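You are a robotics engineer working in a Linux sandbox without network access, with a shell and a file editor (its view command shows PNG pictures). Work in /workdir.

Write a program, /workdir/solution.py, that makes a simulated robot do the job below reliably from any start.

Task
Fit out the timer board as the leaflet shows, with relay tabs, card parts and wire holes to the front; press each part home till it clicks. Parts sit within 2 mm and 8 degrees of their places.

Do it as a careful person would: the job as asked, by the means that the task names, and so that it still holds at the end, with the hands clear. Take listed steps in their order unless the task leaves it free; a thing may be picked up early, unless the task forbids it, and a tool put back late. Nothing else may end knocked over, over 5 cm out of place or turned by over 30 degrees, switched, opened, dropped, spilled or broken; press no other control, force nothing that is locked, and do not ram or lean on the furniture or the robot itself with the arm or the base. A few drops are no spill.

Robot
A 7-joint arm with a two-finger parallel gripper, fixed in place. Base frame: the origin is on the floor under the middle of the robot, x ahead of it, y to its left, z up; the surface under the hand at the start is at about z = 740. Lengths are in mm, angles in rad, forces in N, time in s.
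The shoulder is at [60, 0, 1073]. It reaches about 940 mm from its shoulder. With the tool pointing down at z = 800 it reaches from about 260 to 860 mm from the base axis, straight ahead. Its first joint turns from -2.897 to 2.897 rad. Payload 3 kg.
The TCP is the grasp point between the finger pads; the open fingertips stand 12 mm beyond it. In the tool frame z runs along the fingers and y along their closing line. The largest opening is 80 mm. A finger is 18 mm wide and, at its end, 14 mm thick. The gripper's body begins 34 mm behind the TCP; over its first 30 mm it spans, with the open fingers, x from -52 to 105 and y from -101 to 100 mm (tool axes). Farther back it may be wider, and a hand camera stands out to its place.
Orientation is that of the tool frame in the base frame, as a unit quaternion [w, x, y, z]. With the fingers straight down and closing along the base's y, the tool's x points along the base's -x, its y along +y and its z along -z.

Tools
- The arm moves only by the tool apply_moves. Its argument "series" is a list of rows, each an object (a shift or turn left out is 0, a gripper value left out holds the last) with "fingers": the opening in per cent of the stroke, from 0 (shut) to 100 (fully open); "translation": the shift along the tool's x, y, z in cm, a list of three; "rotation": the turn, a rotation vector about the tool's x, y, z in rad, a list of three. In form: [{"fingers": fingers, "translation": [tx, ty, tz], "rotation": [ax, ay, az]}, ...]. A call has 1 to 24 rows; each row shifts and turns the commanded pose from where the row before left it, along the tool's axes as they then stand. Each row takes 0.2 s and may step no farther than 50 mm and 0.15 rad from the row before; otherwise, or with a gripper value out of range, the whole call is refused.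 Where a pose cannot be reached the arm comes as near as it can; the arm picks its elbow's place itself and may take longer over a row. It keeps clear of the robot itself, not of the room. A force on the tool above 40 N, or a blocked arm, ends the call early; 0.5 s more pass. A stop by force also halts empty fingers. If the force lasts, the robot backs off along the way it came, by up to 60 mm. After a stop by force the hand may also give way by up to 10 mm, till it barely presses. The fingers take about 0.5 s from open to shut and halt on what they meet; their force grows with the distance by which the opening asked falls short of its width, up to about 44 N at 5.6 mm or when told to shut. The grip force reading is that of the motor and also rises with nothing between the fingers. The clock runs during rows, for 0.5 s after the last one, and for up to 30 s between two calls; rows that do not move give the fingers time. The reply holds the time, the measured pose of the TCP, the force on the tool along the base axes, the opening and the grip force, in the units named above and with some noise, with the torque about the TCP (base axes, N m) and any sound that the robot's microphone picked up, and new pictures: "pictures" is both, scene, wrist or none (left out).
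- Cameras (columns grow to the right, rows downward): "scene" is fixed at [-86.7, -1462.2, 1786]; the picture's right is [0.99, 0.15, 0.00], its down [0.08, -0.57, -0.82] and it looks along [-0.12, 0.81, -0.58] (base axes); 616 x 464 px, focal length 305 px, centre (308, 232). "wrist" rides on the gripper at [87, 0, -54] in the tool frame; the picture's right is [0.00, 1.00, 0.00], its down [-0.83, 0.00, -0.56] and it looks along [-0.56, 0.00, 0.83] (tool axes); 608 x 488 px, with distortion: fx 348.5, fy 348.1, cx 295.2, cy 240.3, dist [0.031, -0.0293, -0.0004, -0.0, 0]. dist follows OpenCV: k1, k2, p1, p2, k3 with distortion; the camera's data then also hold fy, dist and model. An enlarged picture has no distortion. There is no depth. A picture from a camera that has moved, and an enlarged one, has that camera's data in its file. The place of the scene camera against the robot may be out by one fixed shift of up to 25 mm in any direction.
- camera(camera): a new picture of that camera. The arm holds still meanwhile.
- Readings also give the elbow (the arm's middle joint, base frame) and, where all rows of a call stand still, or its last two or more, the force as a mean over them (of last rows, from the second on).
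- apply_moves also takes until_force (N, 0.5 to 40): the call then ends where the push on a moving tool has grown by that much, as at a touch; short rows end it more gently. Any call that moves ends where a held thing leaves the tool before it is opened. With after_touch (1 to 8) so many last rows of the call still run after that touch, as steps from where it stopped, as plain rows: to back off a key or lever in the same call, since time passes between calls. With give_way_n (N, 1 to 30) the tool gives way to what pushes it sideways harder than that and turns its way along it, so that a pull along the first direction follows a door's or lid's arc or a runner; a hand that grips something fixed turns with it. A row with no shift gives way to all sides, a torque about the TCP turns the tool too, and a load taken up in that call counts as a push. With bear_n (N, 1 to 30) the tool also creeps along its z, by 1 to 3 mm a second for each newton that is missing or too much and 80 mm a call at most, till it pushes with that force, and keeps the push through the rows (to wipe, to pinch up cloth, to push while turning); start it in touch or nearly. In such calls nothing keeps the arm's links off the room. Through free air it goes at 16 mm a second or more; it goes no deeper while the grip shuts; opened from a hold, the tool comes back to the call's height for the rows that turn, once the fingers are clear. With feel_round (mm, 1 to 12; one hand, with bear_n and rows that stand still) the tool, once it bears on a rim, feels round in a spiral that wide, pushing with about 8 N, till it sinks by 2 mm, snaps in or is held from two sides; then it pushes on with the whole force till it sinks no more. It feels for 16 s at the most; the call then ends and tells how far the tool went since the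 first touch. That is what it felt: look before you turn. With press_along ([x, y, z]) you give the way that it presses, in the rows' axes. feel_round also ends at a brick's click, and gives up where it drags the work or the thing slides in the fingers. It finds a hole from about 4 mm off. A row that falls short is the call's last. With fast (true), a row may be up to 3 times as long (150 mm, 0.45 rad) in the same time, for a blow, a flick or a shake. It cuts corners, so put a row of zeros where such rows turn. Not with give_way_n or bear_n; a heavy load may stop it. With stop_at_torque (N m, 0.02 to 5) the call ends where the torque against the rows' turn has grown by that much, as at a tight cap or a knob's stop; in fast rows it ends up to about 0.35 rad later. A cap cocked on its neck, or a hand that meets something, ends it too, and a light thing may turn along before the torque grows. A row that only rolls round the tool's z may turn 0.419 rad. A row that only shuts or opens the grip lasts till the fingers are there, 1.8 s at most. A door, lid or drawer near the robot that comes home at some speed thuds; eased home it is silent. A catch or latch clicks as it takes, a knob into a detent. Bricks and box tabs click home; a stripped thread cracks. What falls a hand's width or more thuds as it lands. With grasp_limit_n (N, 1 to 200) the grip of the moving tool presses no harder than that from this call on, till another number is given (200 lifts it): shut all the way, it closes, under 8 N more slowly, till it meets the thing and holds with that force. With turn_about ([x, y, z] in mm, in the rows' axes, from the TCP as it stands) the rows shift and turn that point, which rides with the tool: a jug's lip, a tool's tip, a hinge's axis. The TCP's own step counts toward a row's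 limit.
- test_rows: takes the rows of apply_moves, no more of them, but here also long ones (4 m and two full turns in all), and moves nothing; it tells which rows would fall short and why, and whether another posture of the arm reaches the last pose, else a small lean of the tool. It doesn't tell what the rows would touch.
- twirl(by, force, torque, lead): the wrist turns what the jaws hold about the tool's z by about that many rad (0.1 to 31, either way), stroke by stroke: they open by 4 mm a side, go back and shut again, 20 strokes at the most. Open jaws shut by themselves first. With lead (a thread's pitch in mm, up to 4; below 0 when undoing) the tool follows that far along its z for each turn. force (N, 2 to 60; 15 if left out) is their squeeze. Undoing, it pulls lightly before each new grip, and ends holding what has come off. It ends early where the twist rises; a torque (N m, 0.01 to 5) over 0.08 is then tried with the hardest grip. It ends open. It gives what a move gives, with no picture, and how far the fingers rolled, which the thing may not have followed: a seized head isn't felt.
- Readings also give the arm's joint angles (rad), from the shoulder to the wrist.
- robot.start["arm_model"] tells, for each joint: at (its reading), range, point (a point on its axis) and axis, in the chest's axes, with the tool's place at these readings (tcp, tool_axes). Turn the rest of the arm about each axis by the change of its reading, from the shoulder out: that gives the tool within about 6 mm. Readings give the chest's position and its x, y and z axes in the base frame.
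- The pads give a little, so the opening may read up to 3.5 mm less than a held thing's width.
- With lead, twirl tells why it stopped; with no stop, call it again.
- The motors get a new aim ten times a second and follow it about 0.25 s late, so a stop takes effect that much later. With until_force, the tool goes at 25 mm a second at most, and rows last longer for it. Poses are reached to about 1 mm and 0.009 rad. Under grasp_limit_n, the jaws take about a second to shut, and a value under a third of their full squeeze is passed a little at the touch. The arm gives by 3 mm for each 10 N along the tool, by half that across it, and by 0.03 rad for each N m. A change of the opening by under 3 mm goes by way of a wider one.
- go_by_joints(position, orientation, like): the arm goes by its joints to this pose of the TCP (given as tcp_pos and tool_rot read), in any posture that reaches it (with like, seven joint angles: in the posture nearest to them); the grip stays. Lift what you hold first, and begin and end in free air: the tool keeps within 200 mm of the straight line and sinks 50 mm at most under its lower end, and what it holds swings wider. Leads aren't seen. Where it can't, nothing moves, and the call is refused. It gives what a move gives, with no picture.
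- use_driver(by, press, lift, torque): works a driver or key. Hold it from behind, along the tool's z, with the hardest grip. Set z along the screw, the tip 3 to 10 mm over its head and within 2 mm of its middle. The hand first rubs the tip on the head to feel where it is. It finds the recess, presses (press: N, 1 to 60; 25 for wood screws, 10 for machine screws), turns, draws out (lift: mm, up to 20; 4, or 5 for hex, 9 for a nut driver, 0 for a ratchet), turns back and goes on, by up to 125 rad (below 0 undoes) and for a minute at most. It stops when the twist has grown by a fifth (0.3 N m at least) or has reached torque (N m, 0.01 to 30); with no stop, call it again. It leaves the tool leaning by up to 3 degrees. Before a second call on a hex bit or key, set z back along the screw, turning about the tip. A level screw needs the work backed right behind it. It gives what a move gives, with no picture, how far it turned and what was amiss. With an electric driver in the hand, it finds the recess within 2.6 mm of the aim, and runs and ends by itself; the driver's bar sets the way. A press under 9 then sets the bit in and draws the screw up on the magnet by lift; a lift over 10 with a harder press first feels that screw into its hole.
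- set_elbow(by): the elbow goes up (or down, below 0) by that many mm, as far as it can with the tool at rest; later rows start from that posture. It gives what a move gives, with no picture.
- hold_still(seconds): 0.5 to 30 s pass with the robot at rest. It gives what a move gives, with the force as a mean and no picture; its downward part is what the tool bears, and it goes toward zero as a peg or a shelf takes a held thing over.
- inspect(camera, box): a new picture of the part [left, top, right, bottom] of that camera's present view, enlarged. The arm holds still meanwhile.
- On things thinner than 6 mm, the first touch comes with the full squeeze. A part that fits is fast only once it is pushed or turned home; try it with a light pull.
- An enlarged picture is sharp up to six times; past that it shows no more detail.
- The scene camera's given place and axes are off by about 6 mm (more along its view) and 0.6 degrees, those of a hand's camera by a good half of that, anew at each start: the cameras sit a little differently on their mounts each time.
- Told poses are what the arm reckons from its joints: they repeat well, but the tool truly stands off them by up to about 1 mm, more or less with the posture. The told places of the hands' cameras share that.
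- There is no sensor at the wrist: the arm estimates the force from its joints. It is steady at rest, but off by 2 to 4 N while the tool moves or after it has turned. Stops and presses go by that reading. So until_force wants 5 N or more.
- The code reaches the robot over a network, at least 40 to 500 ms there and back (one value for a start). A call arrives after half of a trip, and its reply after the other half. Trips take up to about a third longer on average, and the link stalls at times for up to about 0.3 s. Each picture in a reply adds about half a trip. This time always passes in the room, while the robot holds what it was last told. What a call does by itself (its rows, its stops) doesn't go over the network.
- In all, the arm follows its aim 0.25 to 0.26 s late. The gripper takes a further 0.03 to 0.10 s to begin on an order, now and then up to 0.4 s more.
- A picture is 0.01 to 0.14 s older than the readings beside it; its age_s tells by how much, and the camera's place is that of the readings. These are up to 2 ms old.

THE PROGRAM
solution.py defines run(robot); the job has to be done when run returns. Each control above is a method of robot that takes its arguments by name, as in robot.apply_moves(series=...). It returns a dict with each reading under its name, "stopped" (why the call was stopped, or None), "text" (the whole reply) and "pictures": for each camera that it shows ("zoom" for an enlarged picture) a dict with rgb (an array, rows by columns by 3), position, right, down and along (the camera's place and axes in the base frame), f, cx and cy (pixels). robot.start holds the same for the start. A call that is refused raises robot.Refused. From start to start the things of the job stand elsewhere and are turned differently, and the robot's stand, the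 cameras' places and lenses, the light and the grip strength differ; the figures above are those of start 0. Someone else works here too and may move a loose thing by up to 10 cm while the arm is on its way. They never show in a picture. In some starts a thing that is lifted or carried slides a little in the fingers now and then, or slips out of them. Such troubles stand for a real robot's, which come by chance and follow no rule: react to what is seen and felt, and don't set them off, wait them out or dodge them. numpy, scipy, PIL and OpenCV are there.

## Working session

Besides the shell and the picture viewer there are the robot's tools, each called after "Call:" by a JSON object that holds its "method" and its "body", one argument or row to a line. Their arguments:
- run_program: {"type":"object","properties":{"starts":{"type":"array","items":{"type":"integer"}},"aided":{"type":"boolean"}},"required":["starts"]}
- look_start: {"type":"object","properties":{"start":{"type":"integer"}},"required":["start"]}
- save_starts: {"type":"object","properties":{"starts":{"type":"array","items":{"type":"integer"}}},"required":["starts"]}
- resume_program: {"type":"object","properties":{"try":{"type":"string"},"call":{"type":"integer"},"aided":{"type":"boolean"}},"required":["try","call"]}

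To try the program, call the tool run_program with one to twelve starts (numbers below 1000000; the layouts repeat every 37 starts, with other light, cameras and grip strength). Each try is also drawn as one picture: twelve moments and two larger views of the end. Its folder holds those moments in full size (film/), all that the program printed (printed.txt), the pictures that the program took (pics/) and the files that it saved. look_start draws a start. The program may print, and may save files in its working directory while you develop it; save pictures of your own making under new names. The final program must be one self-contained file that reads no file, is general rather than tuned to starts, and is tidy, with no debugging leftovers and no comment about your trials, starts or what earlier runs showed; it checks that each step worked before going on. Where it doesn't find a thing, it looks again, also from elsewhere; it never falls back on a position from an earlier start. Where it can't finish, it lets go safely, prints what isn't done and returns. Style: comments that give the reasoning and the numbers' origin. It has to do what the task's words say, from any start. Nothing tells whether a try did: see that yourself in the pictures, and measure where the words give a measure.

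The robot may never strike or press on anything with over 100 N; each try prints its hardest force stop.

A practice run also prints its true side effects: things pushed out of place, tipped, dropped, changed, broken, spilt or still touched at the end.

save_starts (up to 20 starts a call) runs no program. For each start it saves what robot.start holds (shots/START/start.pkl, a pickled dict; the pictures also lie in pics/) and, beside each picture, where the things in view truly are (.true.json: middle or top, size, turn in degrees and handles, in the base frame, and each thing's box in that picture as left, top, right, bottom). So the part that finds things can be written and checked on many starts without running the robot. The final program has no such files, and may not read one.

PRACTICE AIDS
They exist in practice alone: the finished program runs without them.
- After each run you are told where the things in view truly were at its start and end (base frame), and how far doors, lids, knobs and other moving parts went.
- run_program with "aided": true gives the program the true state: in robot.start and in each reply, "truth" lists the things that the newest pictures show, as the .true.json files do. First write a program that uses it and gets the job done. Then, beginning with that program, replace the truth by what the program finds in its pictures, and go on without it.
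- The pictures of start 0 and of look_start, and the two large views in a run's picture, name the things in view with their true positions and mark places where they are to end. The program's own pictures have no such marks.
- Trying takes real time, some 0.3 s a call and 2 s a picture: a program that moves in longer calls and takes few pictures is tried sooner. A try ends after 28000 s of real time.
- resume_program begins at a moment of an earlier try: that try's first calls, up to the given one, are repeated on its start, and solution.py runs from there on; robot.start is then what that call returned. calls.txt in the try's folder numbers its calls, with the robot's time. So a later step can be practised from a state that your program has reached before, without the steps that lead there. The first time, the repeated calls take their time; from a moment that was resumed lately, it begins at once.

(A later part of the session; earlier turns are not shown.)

```bash
cd /workdir && ls runs/027_start61/pics/*.png | sed 's/.*\///; s/.png//' | tr '\n' ' '; echo; sed -n '225,340p' runs/027_start61/calls.txt | awk '{printf "%s:%s:%s ", $1,$2,substr($4,1,4)}'; echo; cat runs/027_start61/pics/010_wrist.json
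```

```text
000_scene 000_wrist 001_wrist 002_wrist 004_wrist 005_wrist 007_wrist 009_wrist 010_wrist 012_wrist 013_wrist 015_wrist 018_zoom 022_zoom 024_zoom 027_zoom 029_zoom 032_zoom 034_zoom 037_zoom 039_zoom 042_zoom 044_zoom 047_zoom 049_zoom 052_zoom 055_zoom 057_zoom 060_zoom 062_zoom 065_zoom 067_zoom 070_zoom 072_zoom 075_zoom 077_zoom 079_zoom 082_zoom 084_zoom 087_zoom 090_zoom 105_zoom 106_wrist 118_zoom 120_zoom 122_zoom 123_wrist 125_wrist 126_wrist 128_zoom 132_zoom 137_zoom 150_zoom 151_wrist 163_wrist 164_wrist 165_wrist 167_zoom 169_zoom 172_zoom 175_zoom 178_wrist 179_wrist 180_wrist 182_zoom 185_zoom 188_wrist 189_wrist 190_wrist 193_zoom 196_zoom 199_zoom 202_zoom 205_zoom 209_zoom 213_zoom 221_zoom 228_zoom 231_zoom 233_zoom 240_zoom 242_zoom 243_wrist 244_wrist 246_wrist 248_zoom 250_zoom 252_zoom 254_zoom 257_zoom 266_zoom 275_zoom 277_zoom 280_zoom 290_zoom 299_zoom 301_zoom 304_zoom 316_zoom 317_wrist 325_zoom 335_zoom 336_wrist 345_zoom 359_zoom 360_wrist 369_zoom 381_zoom 382_wrist 389_zoom 400_zoom 401_wrist 410_zoom 411_wrist 421_zoom 430_zoom 432_zoom 435_zoom 446_zoom 447_wrist 455_zoom 467_zoom 468_wrist 476_zoom 488_zoom 489_wrist 500_zoom 509_zoom 510_wrist 520_zoom 534_zoom 535_wrist 542_zoom 556_zoom 557_wrist 567_zoom 578_zoom 579_wrist 588_wrist 
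225:603.8:insp 226:605.1:appl 227:606.0:appl 228:606.9:appl 229:607.7:appl 230:611.0:appl 231:612.0:appl 232:613.5:appl 233:615.5:appl 234:615.7:insp 235:619.1:appl 236:619.3:insp 237:627.5:appl 238:627.8:insp 239:628.8:appl 240:629.6:appl 241:630.5:appl 242:631.4:appl 243:633.7:appl 244:634.7:appl 245:636.6:appl 246:638.0:set_ 247:642.7:appl 248:642.8:insp 249:644.2:appl 250:645.1:appl 251:646.0:appl 252:646.9:appl 253:650.0:appl 254:651.3:appl 255:652.8:appl 256:655.9:appl 257:656.1:insp 258:659.5:appl 259:659.7:insp 260:663.8:appl 261:664.0:insp 262:665.0:appl 263:665.9:appl 264:668.1:appl 265:669.0:appl 266:669.9:appl 267:670.8:appl 268:671.8:appl 269:672.9:appl 270:674.7:appl 271:680.3:appl 272:681.8:appl 273:681.9:insp 274:682.8:came 275:683.8:appl 276:684.7:appl 277:689.4:appl 278:690.5:appl 279:691.6:appl 280:693.0:appl 281:696.1:appl 282:696.3:insp 283:697.3:appl 284:698.1:appl 285:699.0:appl 286:699.9:appl 287:702.2:appl 288:703.2:appl 289:705.1:appl 290:708.8:appl 291:709.0:insp 292:709.9:came 293:710.9:appl 294:711.8:appl 295:712.6:appl 296:717.7:appl 297:718.8:appl 298:719.8:appl 299:721.3:appl 300:723.5:appl 301:723.7:insp 302:724.7:appl 303:725.6:appl 304:726.6:appl 305:727.5:appl 306:729.8:appl 307:730.6:appl 308:731.5:appl 309:732.4:appl 310:733.3:appl 311:734.4:appl 312:736.2:appl 313:741.2:appl 314:741.3:insp 315:742.3:came 316:743.3:appl 317:744.2:appl 318:749.4:appl 319:750.4:appl 320:751.7:appl 321:753.2:appl 322:759.0:appl 323:760.9:appl 324:761.0:insp 325:762.2:appl 326:763.0:appl 327:763.9:appl 328:764.8:appl 329:767.1:appl 330:768.2:appl 331:770.0:appl 332:771.4:set_ 333:777.1:appl 334:779.4:appl 335:779.6:insp 336:780.9:came 337:782.0:appl 338:786.5:appl 339:787.6:appl 340:788.6:appl 
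{"position": [517.2, 440.4, 983.9], "right": [-0.7015, 0.7127, -0.0018], "down": [0.7089, 0.698, 0.1005], "along": [0.0729, 0.0693, -0.9949], "f": 348.5, "cx": 295.2, "cy": 240.3, "fy": 348.1, "dist": [0.031, -0.0293, -0.0004, -0.0, 0], "model": "radial", "age_s": 0.039}
```

```bash
cd /workdir && cat > /tmp/m.py <<'EOF'
import cv2,numpy as np
names="389_zoom 400_zoom 401_wrist 410_zoom 411_wrist 421_zoom 430_zoom 435_zoom 446_zoom".split()
ims=[]
for n in names:
    im=cv2.imread(f'runs/027_start61/pics/{n}.png'); im=cv2.resize(im,(520,417)); cv2.putText(im,n,(5,20),0,0.7,(0,0,255),2); ims.append(im)
cv2.imwrite('/tmp/m.jpg',np.vstack([np.hstack(ims[i:i+3]) for i in (0,3,6)]))
EOF
./py /tmp/m.py
```

```text
(no output)
```

View /tmp/m.jpg

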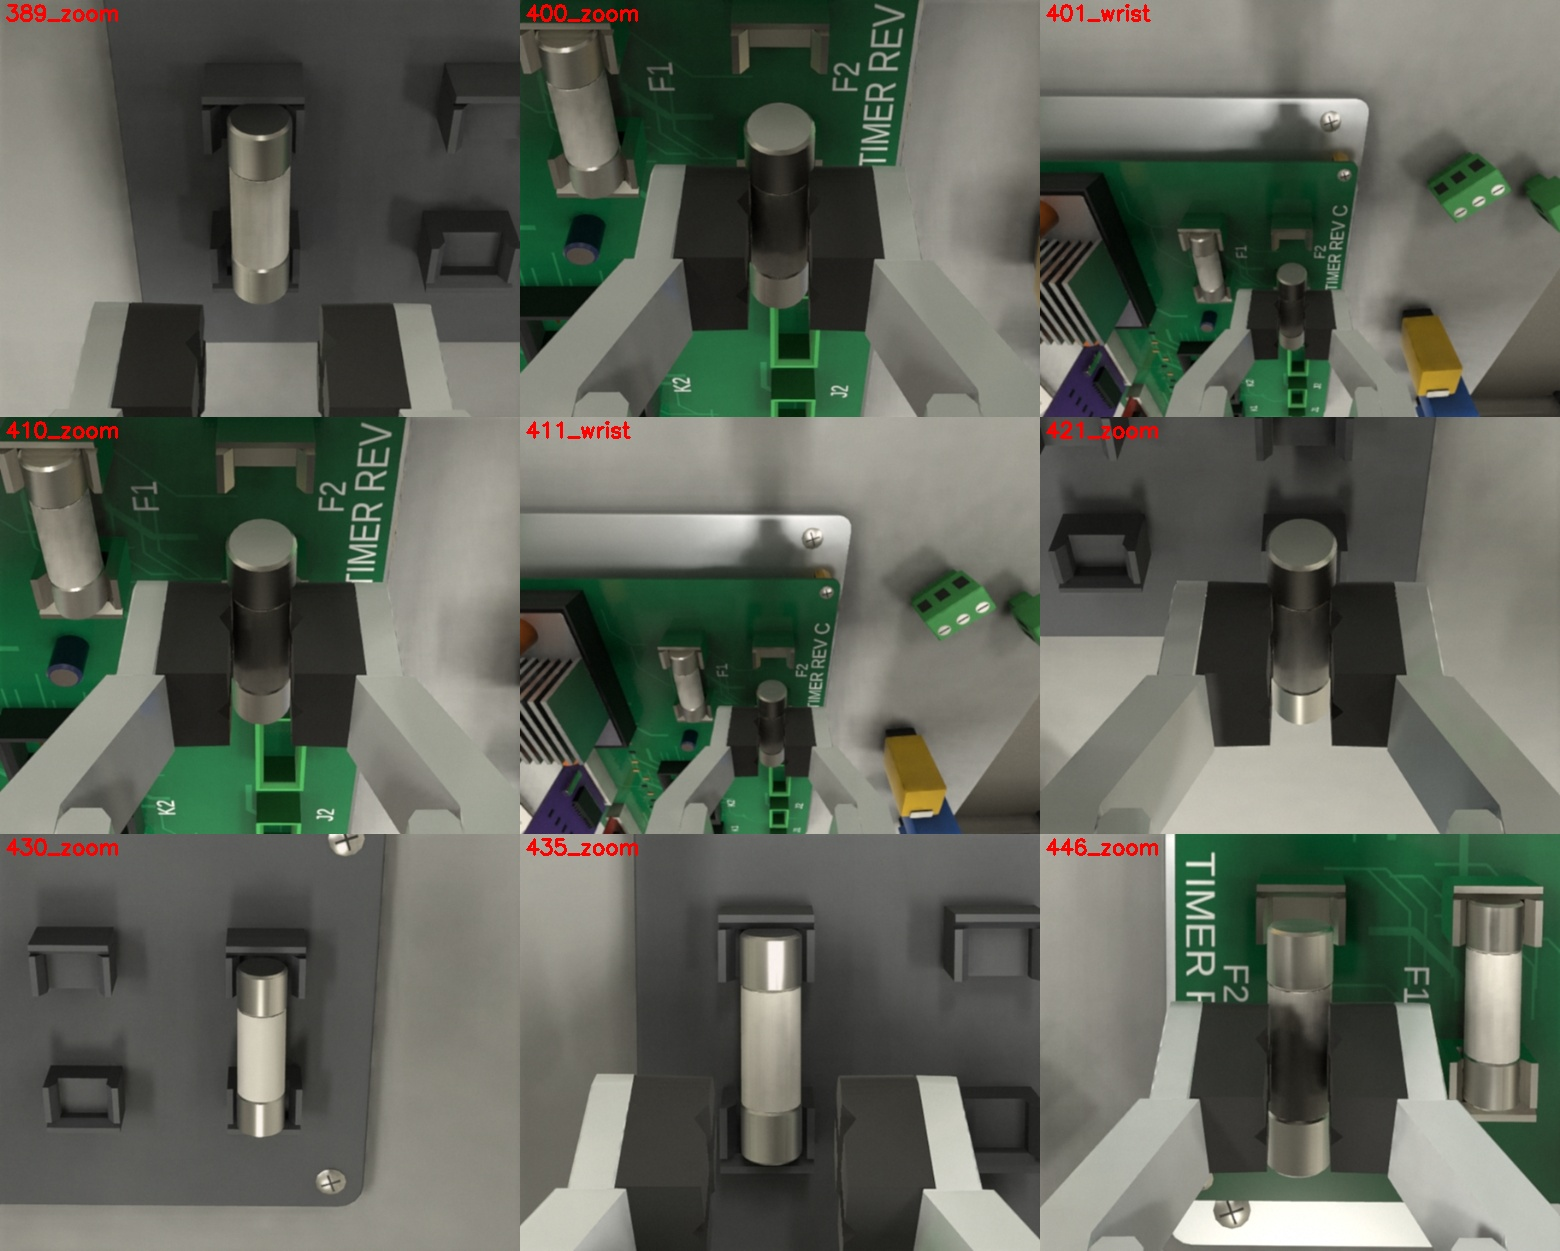

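```bash
cd /workdir && grep -l "no click" runs/*/printed.txt | tr '\n' ' '; echo; grep -h "no click" runs/0{16,17,18,19,24}*/printed.txt | sort | uniq -c; ./build
```

```text
runs/011_start0/printed.txt runs/011_start12/printed.txt runs/011_start15/printed.txt runs/011_start18/printed.txt runs/012_start4/printed.txt runs/017_start15/printed.txt runs/019_start30/printed.txt runs/019_start4/printed.txt runs/020_start0/printed.txt runs/020_start10/printed.txt runs/020_start11/printed.txt runs/020_start20/printed.txt runs/020_start22/printed.txt runs/023_start10/printed.txt runs/023_start31/printed.txt runs/025_start49/printed.txt runs/025_start50/printed.txt runs/026_start26/printed.txt runs/026_start8/printed.txt runs/027_start61/printed.txt 
      1 heat sink: no click, 2.7 mm short
      1 medium terminal block: no click, -0.1 mm short
      1 short terminal block: no click, 0.2 mm short
```

Call:
{"method": "run_program", "body": {
  "starts": [61,63,64,65,66,67,68,69,70,71,72,73]
}}

```text
start 61: the program ran to its end; ended at 838 s after 480 calls; force stops 2, the hardest at 41 N; side effects: none; picture: runs/028_start61/film.png
truly, at the start (base frame, mm): finned heat sink middle [537.0, 243.0, 753.0], turned 27.0 degrees; red display card middle [364.0, 626.0, 770.0], turned -45.0 degrees; purple logic card middle [400.0, 662.0, 770.0], turned -45.0 degrees; cartridge fuse middle [735.0, 336.0, 756.0], turned -45.0 degrees; cartridge fuse middle [708.0, 309.0, 756.0], turned -45.0 degrees; blue relay middle [336.0, 423.0, 761.0], turned 8.0 degrees; yellow relay middle [437.0, 378.0, 761.0], turned -127.0 degrees; blue relay middle [380.0, 399.0, 761.0], turned -40.0 degrees; short terminal block middle [486.0, 283.0, 751.0], turned 178.0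 degrees; medium terminal block middle [521.0, 307.0, 751.0], turned 89.0 degrees; long terminal block middle [681.0, 428.0, 757.0], turned 40.0 degrees; red trackball ball middle [736.0, 177.0, 764.0], turned 52.0 degrees; small white dish middle [736.0, 177.0, 750.0], turned 52.0 degrees
truly, at the end (base frame, mm): finned heat sink middle [614.0, 444.0, 781.0], turned -45.0 degrees; orange push pin middle [593.0, 466.0, 773.0], turned 136.0 degrees; orange push pin middle [636.0, 424.0, 773.0], turned -65.0 degrees; red display card middle [518.0, 555.0, 785.0], turned -45.0 degrees; purple logic card middle [567.0, 507.0, 785.0], turned -45.0 degrees; cartridge fuse middle [550.0, 379.0, 769.0], turned 135.0 degrees; cartridge fuse middle [575.0, 405.0, 769.0], turned -45.0 degrees; blue relay middle [527.0, 473.0, 781.0], turned -45.0 degrees; yellow relay middle [500.0, 500.0, 781.0], turned -45.0 degrees; blue relay middle [473.0, 527.0, 781.0], turned -45.0 degrees; short terminal block middle [433.0, 490.0, 772.0], turned -45.0 degrees; medium terminal block middle [459.0, 465.0, 772.0], turned -45.0 degrees; long terminal block middle [491.0, 432.0, 772.0], turned -45.0 degrees; leaflet middle [775.0, 567.0, 873.0], turned -46.0 degrees; red trackball ball middle [736.0, 177.0, 764.0], turned 52.0 degrees; small white dish middle [736.0, 177.0, 750.0], turned 52.0 degrees
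fuse: no click, 5.0 mm short
fuse: no click, 5.5 mm short
fuse: it doesn't click home
fuse: no click, 4.5 mm short
fuse: no click, 4.3 mm short
fuse: it doesn't click home
fuse: no click, 2.8 mm short
fuse: no click, 2.6 mm short
All parts are fitted.

start 63: the program ran to its end; ended at 706 s after 344 calls; force stops 0; side effects: none; picture: runs/028_start63/film.png
truly, at the start (base frame, mm): finned heat sink middle [563.0, 505.0, 753.0], turned 135.0 degrees; orange push pin middle [200.0, 653.0, 751.0], turned -119.0 degrees; orange push pin middle [275.0, 412.0, 751.0], turned 128.0 degrees; red display card middle [294.0, 626.0, 770.0], turned -45.0 degrees; purple logic card middle [330.0, 662.0, 770.0], turned -45.0 degrees; cartridge fuse middle [664.0, 336.0, 756.0], turned -45.0 degrees; cartridge fuse middle [637.0, 309.0, 756.0], turned -45.0 degrees; blue relay middle [239.0, 481.0, 761.0], turned 81.0 degrees; yellow relay middle [405.0, 291.0, 761.0], turned -105.0 degrees; blue relay middle [303.0, 456.0, 761.0], turned -103.0 degrees; short terminal block middle [352.0, 383.0, 751.0], turned 63.0 degrees; medium terminal block middle [395.0, 355.0, 751.0], turned 79.0 degrees; long terminal block middle [519.0, 210.0, 751.0], turned -126.0 degrees
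truly, at the end (base frame, mm): finned heat sink middle [544.0, 445.0, 781.0], turned 135.0 degrees; orange push pin middle [565.0, 424.0, 773.0], turned -17.0 degrees; orange push pin middle [523.0, 466.0, 773.0], turned 13.0 degrees; red display card middle [447.0, 555.0, 785.0], turned -45.0 degrees; purple logic card middle [496.0, 507.0, 785.0], turned -45.0 degrees; cartridge fuse middle [479.0, 380.0, 769.0], turned -45.0 degrees; cartridge fuse middle [504.0, 405.0, 769.0], turned 135.0 degrees; blue relay middle [456.0, 473.0, 781.0], turned -45.0 degrees; yellow relay middle [429.0, 500.0, 781.0], turned -45.0 degrees; blue relay middle [402.0, 527.0, 781.0], turned -45.0 degrees; short terminal block middle [363.0, 490.0, 772.0], turned -45.0 degrees; medium terminal block middle [388.0, 465.0, 772.0], turned -45.0 degrees; long terminal block middle [421.0, 432.0, 772.0], turned -45.0 degrees; leaflet middle [633.0, 633.0, 873.0], turned -45.0 degrees; red trackball ball middle [650.0, 148.0, 764.0], turned 43.0 degrees
All parts are fitted.

start 64: the program ran to its end; ended at 781 s after 400 calls; force stops 0; side effects: none; picture: runs/028_start64/film.png
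truly, at the start (base frame, mm): finned heat sink middle [376.0, 532.0, 753.0], turned -139.0 degrees; orange push pin middle [437.0, 298.0, 751.0], turned 139.0 degrees; orange push pin middle [435.0, 591.0, 751.0], turned 158.0 degrees; red display card middle [329.0, 591.0, 770.0], turned -45.0 degrees; purple logic card middle [365.0, 627.0, 770.0], turned -45.0 degrees; cartridge fuse middle [699.0, 301.0, 756.0], turned -45.0 degrees; cartridge fuse middle [672.0, 274.0, 756.0], turned -45.0 degrees; blue relay middle [318.0, 448.0, 761.0], turned 50.0 degrees; yellow relay middle [396.0, 328.0, 761.0], turned 20.0 degrees; blue relay middle [328.0, 378.0, 761.0], turned -76.0 degrees; short terminal block middle [499.0, 257.0, 751.0], turned -170.0 degrees; medium terminal block middle [748.0, 235.0, 746.0], turned -140.0 degrees; long terminal block middle [808.0, 286.0, 751.0], turned 174.0 degrees; leaflet middle [613.0, 625.0, 873.0], turned -40.0 degrees
truly, at the end (base frame, mm): finned heat sink middle [580.0, 409.0, 781.0], turned 135.0 degrees; orange push pin middle [558.0, 431.0, 773.0], turned 147.0 degrees; orange push pin middle [600.0, 388.0, 773.0], turned -100.0 degrees; red display card middle [483.0, 519.0, 785.0], turned -45.0 degrees; purple logic card middle [532.0, 472.0, 785.0], turned -45.0 degrees; cartridge fuse middle [514.0, 344.0, 769.0], turned 135.0 degrees; cartridge fuse middle [539.0, 370.0, 769.0], turned 135.0 degrees; blue relay middle [438.0, 492.0, 781.0], turned -45.0 degrees; yellow relay middle [465.0, 465.0, 781.0], turned -45.0 degrees; blue relay middle [491.0, 438.0, 781.0], turned -45.0 degrees; short terminal block middle [398.0, 455.0, 772.0], turned -45.0 degrees; medium terminal block middle [424.0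, 429.0, 772.0], turned -45.0 degrees; long terminal block middle [456.0, 397.0, 772.0], turned -45.0 degrees; leaflet middle [613.0, 625.0, 873.0], turned -40.0 degrees; red trackball ball middle [704.0, 124.0, 764.0], turned 49.0 degrees
yellow relay: it isn't where it was
All parts are fitted.

start 65: the program ran to its end; ended at 660 s after 371 calls; force stops 0; side effects: none; picture: runs/028_start65/film.png
truly, at the start (base frame, mm): finned heat sink middle [550.0, 178.0, 753.0], turned -10.0 degrees; orange push pin middle [271.0, 503.0, 751.0], turned 138.0 degrees; orange push pin middle [658.0, 407.0, 751.0], turned -153.0 degrees; red display card middle [400.0, 520.0, 770.0], turned -45.0 degrees; purple logic card middle [436.0, 556.0, 770.0], turned -45.0 degrees; cartridge fuse middle [770.0, 230.0, 756.0], turned -45.0 degrees; cartridge fuse middle [743.0, 203.0, 756.0], turned -45.0 degrees; blue relay middle [297.0, 411.0, 761.0], turned -72.0 degrees; yellow relay middle [459.0, 226.0, 761.0], turned 29.0 degrees; blue relay middle [358.0, 382.0, 761.0], turned -75.0 degrees; short terminal block middle [469.0, 293.0, 751.0], turned -56.0 degrees; medium terminal block middle [719.0, 290.0, 751.0], turned 86.0 degrees; long terminal block middle [409.0, 279.0, 751.0], turned 106.0 degrees
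truly, at the end (base frame, mm): finned heat sink middle [650.0, 339.0, 781.0], turned 135.0 degrees; orange push pin middle [671.0, 318.0, 773.0], turned 137.0 degrees; orange push pin middle [629.0, 360.0, 773.0], turned 101.0 degrees; red display card middle [554.0, 449.0, 785.0], turned -45.0 degrees; purple logic card middle [602.0, 401.0, 785.0], turned -45.0 degrees; cartridge fuse middle [585.0, 274.0, 769.0], turned 135.0 degrees; cartridge fuse middle [610.0, 299.0, 769.0], turned 135.0 degrees; blue relay middle [562.0, 367.0, 781.0], turned -45.0 degrees; yellow relay middle [535.0, 394.0, 781.0], turned -45.0 degrees; blue relay middle [509.0, 421.0, 781.0], turned -45.0 degrees; short terminal block middle [469.0, 384.0, 772.0], turned -45.0 degrees; medium terminal block middle [494.0, 358.0, 772.0], turned -45.0 degrees; long terminal block middle [527.0, 326.0, 772.0], turned -45.0 degrees; leaflet middle [736.0, 509.0, 873.0], turned -47.0 degrees; red trackball ball middle [755.0, 59.0, 764.0], turned 48.0 degrees; small white dish middle [755.0, 59.0, 750.0], turned 48.0 degrees
heat sink: the arm stopped on its way (stopped in row 3: the held thing left the tool; the commanded pose is now the measured one)
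All parts are fitted.

start 66: the program ran to its end; ended at 777 s after 368 calls; force stops 0; side effects: none; picture: runs/028_start66/film.png
truly, at the start (base frame, mm): finned heat sink middle [484.0, -235.0, 753.0], turned -92.0 degrees; red display card middle [600.0, 135.0, 770.0], turned -90.0 degrees; purple logic card middle [651.0, 135.0, 770.0], turned -90.0 degrees; cartridge fuse middle [657.0, -332.0, 756.0], turned -90.0 degrees; cartridge fuse middle [619.0, -332.0, 756.0], turned -90.0 degrees; blue relay middle [486.0, 86.0, 761.0], turned 54.0 degrees; yellow relay middle [461.0, -120.0, 761.0], turned -3.0 degrees; blue relay middle [469.0, -53.0, 761.0], turned -120.0 degrees; short terminal block middle [507.0, -326.0, 756.0], turned -46.0 degrees; medium terminal block middle [772.0, -264.0, 751.0], turned 24.0 degrees; long terminal block middle [806.0, -389.0, 751.0], turned 32.0 degrees; red trackball ball middle [572.0, -461.0, 764.0], turned 3.0 degrees; small white dish middle [572.0, -461.0, 750.0], turned 3.0 degrees
truly, at the end (base frame, mm): finned heat sink middle [649.0, -170.0, 781.0], turned -90.0 degrees; orange push pin middle [649.0, -140.0, 773.0], turned 179.0 degrees; orange push pin middle [649.0, -200.0, 773.0], turned 108.0 degrees; red display card middle [659.0, -24.0, 785.0], turned -90.0 degrees; purple logic card middle [660.0, -92.0, 785.0], turned -90.0 degrees; cartridge fuse middle [557.0, -170.0, 769.0], turned 90.0 degrees; cartridge fuse middle [593.0, -170.0, 769.0], turned 90.0 degrees; blue relay middle [607.0, -88.0, 781.0], turned -90.0 degrees; yellow relay middle [607.0, -50.0, 781.0], turned -90.0 degrees; blue relay middle [607.0, -12.0, 781.0], turned -90.0 degrees;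 short terminal block middle [553.0, -10.0, 772.0], turned -90.0 degrees; medium terminal block middle [553.0, -46.0, 772.0], turned -90.0 degrees; long terminal block middle [553.0, -92.0, 772.0], turned -90.0 degrees; leaflet middle [843.0, -17.0, 873.0], turned -88.0 degrees
All parts are fitted.

start 67: the program ran to its end; ended at 779 s after 415 calls; force stops 0; side effects: none; picture: runs/028_start67/film.png
truly, at the start (base frame, mm): finned heat sink middle [575.0, 183.0, 753.0], turned 152.0 degrees; orange push pin middle [460.0, 498.0, 751.0], turned 108.0 degrees; red display card middle [400.0, 520.0, 770.0], turned -45.0 degrees; purple logic card middle [436.0, 556.0, 770.0], turned -45.0 degrees; cartridge fuse middle [770.0, 230.0, 756.0], turned -45.0 degrees; cartridge fuse middle [743.0, 203.0, 756.0], turned -45.0 degrees; blue relay middle [409.0, 351.0, 761.0], turned 34.0 degrees; yellow relay middle [501.0, 224.0, 761.0], turned -2.0 degrees; blue relay middle [402.0, 408.0, 761.0], turned -48.0 degrees; short terminal block middle [755.0, 349.0, 751.0], turned 34.0 degrees; medium terminal block middle [661.0, 38.0, 751.0], turned -24.0 degrees; long terminal block middle [825.0, 325.0, 751.0], turned -96.0 degrees; red trackball ball middle [765.0, 58.0, 764.0], turned 43.0 degrees; leaflet middle [629.0, 569.0, 873.0], turned -44.0 degrees; small white dish middle [765.0, 58.0, 750.0], turned 43.0 degrees
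truly, at the end (base frame, mm): finned heat sink middle [650.0, 339.0, 781.0], turned 135.0 degrees; orange push pin middle [671.0, 318.0, 773.0], turned -134.0 degrees; orange push pin middle [629.0, 360.0, 773.0], turned -120.0 degrees; red display card middle [554.0, 450.0, 785.0], turned -45.0 degrees; purple logic card middle [602.0, 401.0, 785.0], turned -45.0 degrees; cartridge fuse middle [585.0, 273.0, 769.0], turned -45.0 degrees; cartridge fuse middle [610.0, 299.0, 769.0], turned 135.0 degrees; blue relay middle [562.0, 367.0, 781.0], turned -45.0 degrees; yellow relay middle [535.0, 394.0, 781.0], turned -45.0 degrees; blue relay middle [508.0, 421.0, 781.0], turned -46.0 degrees; short terminal block middle [469.0, 384.0, 772.0], turned -45.0 degrees; medium terminal block middle [494.0, 358.0, 772.0], turned -45.0 degrees; long terminal block middle [527.0, 326.0, 772.0], turned -45.0 degrees; leaflet middle [629.0, 569.0, 873.0], turned -44.0 degrees; red trackball ball middle [765.0, 58.0, 764.0], turned 43.0 degrees; small white dish middle [765.0, 58.0, 750.0], turned 43.0 degrees
yellow relay: it isn't where it was
All parts are fitted.

start 68: the program ran to its end; ended at 627 s after 347 calls; force stops 0; side effects: none; picture: runs/028_start68/film.png
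truly, at the start (base frame, mm): finned heat sink middle [474.0, 280.0, 753.0], turned 113.0 degrees; red display card middle [329.0, 591.0, 770.0], turned -45.0 degrees; purple logic card middle [365.0, 627.0, 770.0], turned -45.0 degrees; cartridge fuse middle [699.0, 301.0, 756.0], turned -45.0 degrees; cartridge fuse middle [672.0, 274.0, 756.0], turned -45.0 degrees; blue relay middle [242.0, 468.0, 761.0], turned 11.0 degrees; yellow relay middle [346.0, 454.0, 761.0], turned 44.0 degrees; blue relay middle [381.0, 346.0, 761.0], turned -35.0 degrees; short terminal block middle [767.0, 410.0, 751.0], turned 81.0 degrees; medium terminal block middle [608.0, 327.0, 751.0], turned -103.0 degrees; long terminal block middle [494.0, 196.0, 751.0], turned -55.0 degrees; red trackball ball middle [688.0, 125.0, 764.0], turned 31.0 degrees; small white dish middle [688.0, 125.0, 750.0], turned 31.0 degrees; teal t-shirt middle [856.0, -38.0, 784.0], its own corners (two of the hem, then the upper outer ends) [[796.0, -110.0, 743.0], [851.0, -18.0, 742.0], [888.0, -183.0, 752.0], [766.0, -44.0, 741.0]], the middle of its top edge [956.0, 17.0, 744.0], 12% lying open
truly, at the end (base frame, mm): finned heat sink middle [579.0, 410.0, 781.0], turned 135.0 degrees; orange push pin middle [600.0, 388.0, 773.0], turned -151.0 degrees; orange push pin middle [558.0, 431.0, 773.0], turned 4.0 degrees; red display card middle [483.0, 520.0, 785.0], turned -45.0 degrees; purple logic card middle [531.0, 472.0, 785.0], turned -45.0 degrees; cartridge fuse middle [514.0, 344.0, 769.0], turned 135.0 degrees; cartridge fuse middle [539.0, 370.0, 769.0], turned 135.0 degrees; blue relay middle [491.0, 438.0, 781.0], turned -45.0 degrees; yellow relay middle [465.0, 465.0, 781.0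], turned -45.0 degrees; blue relay middle [438.0, 492.0, 781.0], turned -45.0 degrees; short terminal block middle [398.0, 455.0, 772.0], turned -44.0 degrees; medium terminal block middle [424.0, 429.0, 772.0], turned -45.0 degrees; long terminal block middle [456.0, 397.0, 772.0], turned -45.0 degrees; leaflet middle [622.0, 631.0, 873.0], turned -47.0 degrees; small white dish middle [688.0, 125.0, 750.0], turned 31.0 degrees
All parts are fitted.

start 69: the program ran to its end; ended at 693 s after 355 calls; force stops 0; side effects: none; picture: runs/028_start69/film.png
truly, at the start (base frame, mm): finned heat sink middle [544.0, 329.0, 753.0], turned -148.0 degrees; orange push pin middle [411.0, 597.0, 756.0], turned 92.0 degrees; red display card middle [435.0, 626.0, 770.0], turned -45.0 degrees; purple logic card middle [471.0, 662.0, 770.0], turned -45.0 degrees; cartridge fuse middle [805.0, 336.0, 756.0], turned -45.0 degrees; cartridge fuse middle [779.0, 309.0, 756.0], turned -45.0 degrees; blue relay middle [389.0, 450.0, 761.0], turned 172.0 degrees; yellow relay middle [507.0, 377.0, 761.0], turned 16.0 degrees; blue relay middle [459.0, 402.0, 761.0], turned -25.0 degrees; short terminal block middle [658.0, 556.0, 751.0], turned 167.0 degrees; medium terminal block middle [580.0, 260.0, 751.0], turned 59.0 degrees; long terminal block middle [636.0, 237.0, 751.0], turned 74.0 degrees
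truly, at the end (base frame, mm): finned heat sink middle [685.0, 445.0, 781.0], turned 135.0 degrees; orange push pin middle [664.0, 466.0, 773.0], turned 9.0 degrees; orange push pin middle [706.0, 424.0, 773.0], turned -100.0 degrees; red display card middle [589.0, 555.0, 785.0], turned -45.0 degrees; purple logic card middle [637.0, 507.0, 785.0], turned -45.0 degrees; cartridge fuse middle [620.0, 380.0, 769.0], turned -45.0 degrees; cartridge fuse middle [645.0, 405.0, 769.0], turned -45.0 degrees; blue relay middle [597.0, 473.0, 781.0], turned -44.0 degrees; yellow relay middle [571.0, 500.0, 781.0], turned -45.0 degrees; blue relay middle [544.0, 527.0, 781.0], turned -45.0 degrees; short terminal block middle [504.0, 490.0, 772.0], turned -44.0 degrees; medium terminal block middle [530.0, 465.0, 772.0], turned -45.0 degrees; long terminal block middle [562.0, 432.0, 772.0], turned -45.0 degrees; leaflet middle [768.0, 631.0, 873.0], turned -44.0 degrees; red trackball ball middle [778.0, 153.0, 764.0], turned 32.0 degrees; small white dish middle [778.0, 153.0, 750.0], turned 32.0 degrees
All parts are fitted.

start 70: the program ran to its end; ended at 575 s after 355 calls; force stops 0; side effects: none; picture: runs/028_start70/film.png
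truly, at the start (base frame, mm): finned heat sink middle [675.0, 116.0, 753.0], turned -144.0 degrees; red display card middle [435.0, 555.0, 770.0], turned -45.0 degrees; cartridge fuse middle [805.0, 265.0, 756.0], turned -45.0 degrees; cartridge fuse middle [779.0, 238.0, 756.0], turned -45.0 degrees; blue relay middle [402.0, 400.0, 761.0], turned 70.0 degrees; yellow relay middle [492.0, 288.0, 761.0], turned 47.0 degrees; blue relay middle [429.0, 337.0, 761.0], turned -55.0 degrees; medium terminal block middle [545.0, 215.0, 751.0], turned 78.0 degrees; long terminal block middle [578.0, 189.0, 751.0], turned 53.0 degrees
truly, at the end (base frame, mm): finned heat sink middle [685.0, 375.0, 781.0], turned 135.0 degrees; orange push pin middle [706.0, 353.0, 773.0], turned -149.0 degrees; orange push pin middle [664.0, 395.0, 773.0], turned -92.0 degrees; red display card middle [589.0, 484.0, 785.0], turned -45.0 degrees; purple logic card middle [638.0, 437.0, 785.0], turned -45.0 degrees; cartridge fuse middle [620.0, 309.0, 769.0], turned 135.0 degrees; cartridge fuse middle [646.0, 334.0, 769.0], turned 135.0 degrees; blue relay middle [544.0, 456.0, 781.0], turned -45.0 degrees; yellow relay middle [571.0, 429.0, 781.0], turned -46.0 degrees; blue relay middle [598.0, 402.0, 781.0], turned -45.0 degrees; short terminal block middle [504.0, 419.0, 772.0], turned -45.0 degrees; medium terminal block middle [530.0, 394.0, 772.0], turned -45.0 degrees; long terminal block middle [562.0, 361.0, 772.0], turned -45.0 degrees; leaflet middle [796.0, 527.0, 873.0], turned -41.0 degrees; red trackball ball middle [840.0, 132.0, 764.0], turned 53.0 degrees
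All parts are fitted.

start 71: the program ran to its end; ended at 987 s after 490 calls; force stops 0; side effects: none; picture: runs/028_start71/film.png
truly, at the start (base frame, mm): finned heat sink middle [579.0, 269.0, 753.0], turned 6.0 degrees; orange push pin middle [518.0, 383.0, 751.0], turned 128.0 degrees; orange push pin middle [593.0, 430.0, 760.0], turned 16.0 degrees; red display card middle [435.0, 626.0, 770.0], turned -45.0 degrees; purple logic card middle [471.0, 662.0, 770.0], turned -45.0 degrees; cartridge fuse middle [805.0, 336.0, 756.0], turned -45.0 degrees; cartridge fuse middle [779.0, 309.0, 756.0], turned -45.0 degrees; blue relay middle [416.0, 468.0, 761.0], turned -31.0 degrees; yellow relay middle [502.0, 344.0, 761.0], turned 65.0 degrees; blue relay middle [499.0, 430.0, 761.0], turned -38.0 degrees; medium terminal block middle [632.0, 578.0, 751.0], turned -87.0 degrees; long terminal block middle [622.0, 212.0, 751.0], turned -87.0 degrees
truly, at the end (base frame, mm): finned heat sink middle [685.0, 445.0, 781.0], turned 135.0 degrees; orange push pin middle [706.0, 424.0, 773.0], turned 57.0 degrees; orange push pin middle [664.0, 466.0, 773.0], turned -61.0 degrees; red display card middle [589.0, 555.0, 785.0], turned -45.0 degrees; purple logic card middle [637.0, 507.0, 785.0], turned -45.0 degrees; cartridge fuse middle [620.0, 379.0, 769.0], turned -45.0 degrees; cartridge fuse middle [645.0, 405.0, 769.0], turned -45.0 degrees; blue relay middle [598.0, 473.0, 781.0], turned -45.0 degrees; yellow relay middle [571.0, 500.0, 781.0], turned -45.0 degrees; blue relay middle [544.0, 527.0, 781.0], turned -45.0 degrees; short terminal block middle [504.0, 490.0, 772.0], turned -45.0 degrees; medium terminal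 block middle [530.0, 465.0, 772.0], turned -45.0 degrees; long terminal block middle [562.0, 432.0, 772.0], turned -45.0 degrees; leaflet middle [781.0, 618.0, 873.0], turned -45.0 degrees; red trackball ball middle [828.0, 197.0, 764.0], turned 32.0 degrees
heat sink: the arm stopped on its way (stopped in row 20: the held thing left the tool; the commanded pose is now the measured one)
heat sink: it isn't where it was
push pin: it didn't come up with the hand
All parts are fitted.

start 72: the program ran to its end; ended at 895 s after 485 calls; force stops 0; side effects: none; picture: runs/028_start72/film.png
truly, at the start (base frame, mm): finned heat sink middle [519.0, 236.0, 753.0], turned -175.0 degrees; red display card middle [364.0, 555.0, 770.0], turned -45.0 degrees; purple logic card middle [400.0, 591.0, 770.0], turned -45.0 degrees; cartridge fuse middle [735.0, 265.0, 756.0], turned -45.0 degrees; cartridge fuse middle [708.0, 238.0, 756.0], turned -45.0 degrees; blue relay middle [371.0, 433.0, 761.0], turned -84.0 degrees; yellow relay middle [436.0, 313.0, 761.0], turned -12.0 degrees; blue relay middle [397.0, 386.0, 761.0], turned -70.0 degrees; short terminal block middle [793.0, 229.0, 746.0], turned 48.0 degrees; medium terminal block middle [813.0, 262.0, 751.0], turned -32.0 degrees; long terminal block middle [702.0, 334.0, 751.0], turned 69.0 degrees; red trackball ball middle [779.0, 139.0, 764.0], turned 36.0 degrees; small white dish middle [779.0, 139.0, 750.0], turned 36.0 degrees; leaflet middle [710.0, 522.0, 873.0], turned -47.0 degrees
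truly, at the end (base frame, mm): finned heat sink middle [614.0, 375.0, 781.0], turned 135.0 degrees; orange push pin middle [636.0, 353.0, 773.0], turned -121.0 degrees; orange push pin middle [593.0, 395.0, 773.0], turned 0.0 degrees; red display card middle [518.0, 484.0, 785.0], turned -45.0 degrees; purple logic card middle [567.0, 437.0, 785.0], turned -45.0 degrees; cartridge fuse middle [550.0, 309.0, 769.0], turned 135.0 degrees; cartridge fuse middle [575.0, 334.0, 769.0], turned -45.0 degrees; blue relay middle [527.0, 402.0, 781.0], turned -45.0 degrees; yellow relay middle [500.0, 429.0, 781.0], turned -45.0 degrees; blue relay middle [473.0, 456.0, 781.0], turned -46.0 degrees; short terminal block middle [433.0, 419.0, 772.0], turned -45.0 degrees; medium terminal block middle [459.0, 394.0, 772.0], turned -45.0 degrees; long terminal block middle [491.0, 361.0, 772.0], turned -45.0 degrees; leaflet middle [710.0, 522.0, 873.0], turned -47.0 degrees; red trackball ball middle [779.0, 139.0, 764.0], turned 36.0 degrees
All parts are fitted.

start 73: the program ran to its end; ended at 612 s after 340 calls; force stops 0; side effects: none; picture: runs/028_start73/film.png
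truly, at the start (base frame, mm): finned heat sink middle [330.0, 324.0, 753.0], turned 157.0 degrees; red display card middle [188.0, 661.0, 770.0], turned -45.0 degrees; purple logic card middle [224.0, 697.0, 770.0], turned -45.0 degrees; cartridge fuse middle [558.0, 371.0, 756.0], turned -45.0 degrees; cartridge fuse middle [531.0, 344.0, 756.0], turned -45.0 degrees; blue relay middle [132.0, 528.0, 761.0], turned -64.0 degrees; yellow relay middle [250.0, 370.0, 761.0], turned 2.0 degrees; blue relay middle [205.0, 466.0, 761.0], turned -129.0 degrees; medium terminal block middle [393.0, 252.0, 751.0], turned -47.0 degrees; long terminal block middle [697.0, 334.0, 751.0], turned -115.0 degrees; red trackball ball middle [574.0, 240.0, 764.0], turned 48.0 degrees; small white dish middle [574.0, 240.0, 750.0], turned 48.0 degrees; teal t-shirt middle [715.0, 33.0, 784.0], its own corners (two of the hem, then the upper outer ends) [[654.0, -39.0, 743.0], [709.0, 53.0, 742.0], [747.0, -113.0, 752.0], [625.0, 27.0, 741.0]], the middle of its top edge [815.0, 88.0, 744.0], 12% lying open
truly, at the end (base frame, mm): finned heat sink middle [437.0, 480.0, 781.0], turned -45.0 degrees; orange push pin middle [459.0, 459.0, 773.0], turned -75.0 degrees; orange push pin middle [417.0, 501.0, 773.0], turned -164.0 degrees; red display card middle [341.0, 590.0, 785.0], turned -45.0 degrees; purple logic card middle [390.0, 543.0, 785.0], turned -45.0 degrees; cartridge fuse middle [372.0, 415.0, 769.0], turned 135.0 degrees; cartridge fuse middle [398.0, 441.0, 769.0], turned -45.0 degrees; blue relay middle [350.0, 508.0, 781.0], turned -45.0 degrees; yellow relay middle [323.0, 535.0, 781.0], turned -45.0 degrees; blue relay middle [296.0, 562.0, 781.0], turned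 -45.0 degrees; short terminal block middle [257.0, 525.0, 772.0], turned -45.0 degrees; medium terminal block middle [282.0, 500.0, 772.0], turned -45.0 degrees; long terminal block middle [315.0, 467.0, 772.0], turned -44.0 degrees; leaflet middle [551.0, 616.0, 873.0], turned -46.0 degrees; red trackball ball middle [574.0, 240.0, 764.0], turned 48.0 degrees; small white dish middle [574.0, 240.0, 750.0], turned 48.0 degrees
heat sink: it isn't where it was
All parts are fitted.
```

```bash
cd /workdir && cat dev/calls.py; grep -n -A22 "MOVE fuse" runs/028_start61/trace.txt | cut -c1-200 | head -40; grep -E "HOME" runs/028_start61/trace.txt | cut -c1-140
```

```text
exec(open('dev/load.py').read())
run,a,b=sys.argv[1],int(sys.argv[2]),int(sys.argv[3])
L=pickle.load(open(f'runs/{run}/log.pkl','rb')); B=pickle.load(open(f'runs/{run}/scene.pkl','rb'))['board']
np.set_printoptions(precision=1)
for i in range(a,min(b+1,len(L))):
    n,k,r=L[i]
    if 'tcp_pos' not in r or n in('inspect','camera'): print(i,n,r['tag']); continue
    print(i,n[:5],len(k.get('series',[])),{x:y for x,y in k.items() if x not in('series','pictures')} or '',carry(inv(B),r['tcp_pos']),'F',np.array(r['force'])@B[:3,:3],'gap',r['finger_gap'],r.get('heard') or '',(r['stopped'] or '')[:70])
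37:[184] MOVE fuse own 0.0 final w 9.8 [ 0.   0.  11.2] pick h 0 lean 0 put h 0 lean 0 cpu 0
38-[198]   picked share 0.93 [-0.7  0.4  0.1] gap 8.7 q [ 0.7  0.9 -0.3  1.4  0.4  0.8  1. ]
39-[200]   in hand [0.91, 0.9, 0.83, 0.69] [ 0.7 -0.3 -0.7] [-0.  0. -0.]
40-[208] !! fuse: no click, 5.0 mm short
41-[211]   in hand [0.89, 0.62, 0.83, 0.9] [ 0.1  0.1 -0.4] [-0.  -0.5  0. ]
42-[217] !! fuse: no click, 5.5 mm short
43-[218] !! fuse: it doesn't click home
44-[227] examine fuse [0.76] fuse [-144.  -121.    -0.1] yaw 180 tilt 0
45:[227] MOVE fuse own 0.0 final w 9.8 [ 0.   0.  11.2] pick h 180 lean 0 put h -180 lean 0 cpu 0
46-[237]   picked share 0.94 [ 0.1 -0.1  0.1] gap 8.7 q [ 0.3  1.   0.2  1.2 -0.2  0.9 -1.8]
47-[239]   in hand [0.9, 0.91, 0.91, 0.89] [-0.3 -0.3 -0.5] [ 0.  -0.3  0. ]
48-[245] !! fuse: no click, 4.5 mm short
49-[248]   in hand [0.91, 0.88, 0.78, 0.93] [-0.6  0.   0.5] [ 0.  -0.5  0. ]
50-[256] !! fuse: no click, 4.3 mm short
51-[257] !! fuse: it doesn't click home
52-[259]   in hand [0.68, 0.57, 0.59, 0.48] [-0.1 -0.  -0.1] [0.  0.4 0. ]
53-[270] examine fuse [0.81] fuse [ 334.7 -146.1    0.2] yaw 90 tilt 0
54-[277] examine orange [] NOTHING at [-414.2  143.4   22. ]
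55:[277] MOVE fuse own 0.4 final w 9.8 [ 0.   0.  14.7] pick h 180 lean 0 put h 0 lean 0 cpu 0
56-[290]   picked share 0.77 [0.  0.3 0.3] gap 8.7 q [ 0.7  0.6  0.3  2.1 -0.3  0.5 -1.1]
57-[293]   in hand [0.89, 0.88, 0.9, 0.84] [-0.3 -0.3 -0.3] [ 0.  -0.5  0. ]
58-[301] !! fuse: no click, 2.8 mm short
59-[304]   in hand [0.9, 0.84, 0.7, 0.69] [ 0.8  0.  -0.7] [0.  1.1 0. ]
60-[310]   HOME board 0.62 [-0.4 -0.2  0.3] pushes 1 dz 4.1 snap
61:[312] MOVE fuse own 0.4 final w 9.8 [ 0.   0.  14.7] pick h 90 lean 0 put h 0 lean 0 cpu 0
62-[325]   picked share 0.79 [-0.3 -0.3  0.3] gap 8.7 q [ 0.3  0.7 -0.1  1.9  0.1  0.5 -0.6]
63-[327]   in hand [0.93, 0.95, 0.93, 0.86] [-0.3 -0.3 -0.6] [ 0.  -0.6 -0. ]
64-[335] !! fuse: no click, 2.6 mm short
65-[338]   in hand [0.94, 0.87, 0.71, 0.72] [ 0.8  0.  -0.7] [-0.   0.9 -0. ]
66-[345]   HOME board 0.59 [-0.4 -0.3  0.3] pushes 1 dz 4.4 snap
67-[347] MOVE blue relay own 0.0 final w 28 [ 0.  0. 35.] pick h -175 lean 1 put h -180 lean 0 cpu 0
68-[354]   picked share 0.93 [-0.   0.1 -0.2] gap 27.4 q [ 0.5  0.4  0.3  2.3 -0.4  0.4 -1.3]
69-[356]   in hand [0.84, 0.84, 0.67, 0.8] [ 0.2 -0.2 -0.5] [-0.  0.  0.]
70-[363]   HOME board 0.63 [-0.5  0.2  0.1] pushes 1 dz 3.3 snap
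71-[365] MOVE yellow relay own 0.0 final w 28 [ 0.  0. 35.] pick h 99 lean 1 put h -180 lean 0 cpu 0
72-[378]   picked share 0.84 [ 0.5 -0.1  0.4] gap 27.4 q [ 0.7  0.5  0.1  2.3 -0.1  0.4 -0.1]
73-[380]   in hand [0.84, 0.81, 0.65, 0.81] [ 0.7 -0.2 -0.6] [-0.  -0.1  0. ]
74-[387]   HOME board 0.70 [-0.1  0.6 -0.1] pushes 1 dz 3.3 snap
75-[389] MOVE blue relay own 0.0 final w 28 [ 0.  0. 35.] pick h 53 lean 0 put h 0 lean 0 cpu 0
76-[402]   picked share 0.87 [ 0.1 -0.3  0.3] gap 27.4 q [1.  0.4 0.  2.4 0.  0.4 0.8]
[95]   HOME board 0.84 [-0.3 -0.2  0.2] pushes 1 dz 3.3 
[118]   HOME board 0.74 [-0.1  0.1  0.3] pushes 1 dz 3.9 snap
[138]   HOME board 0.70 [-0.1  0.1  0.2] pushes 1 dz 3.7 snap
[158]   HOME board 0.85 [-0.1  0.3  0.2] pushes 1 dz 3.0 snap
[182]   HOME board 0.80 [-0.2  0.4  0.1] pushes 1 dz 2.7 snap
[310]   HOME board 0.62 [-0.4 -0.2  0.3] pushes 1 dz 4.1 snap
[345]   HOME board 0.59 [-0.4 -0.3  0.3] pushes 1 dz 4.4 snap
[363]   HOME board 0.63 [-0.5  0.2  0.1] pushes 1 dz 3.3 snap
[387]   HOME board 0.70 [-0.1  0.6 -0.1] pushes 1 dz 3.3 snap
[411]   HOME board 0.89 [-0.1 -0.2  0.4] pushes 1 dz 2.8 snap
[436]   HOME board 0.78 [-0.5  0.3 -0.1] pushes 1 dz 3.0 snap
[456]   HOME board 0.76 [-0.3 -0.2  0.5] pushes 1 dz 3.2 snap
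[477]   HOME board 0.58 [ 0.1 -0.   0.2] pushes 1 dz 3.5 snap
```

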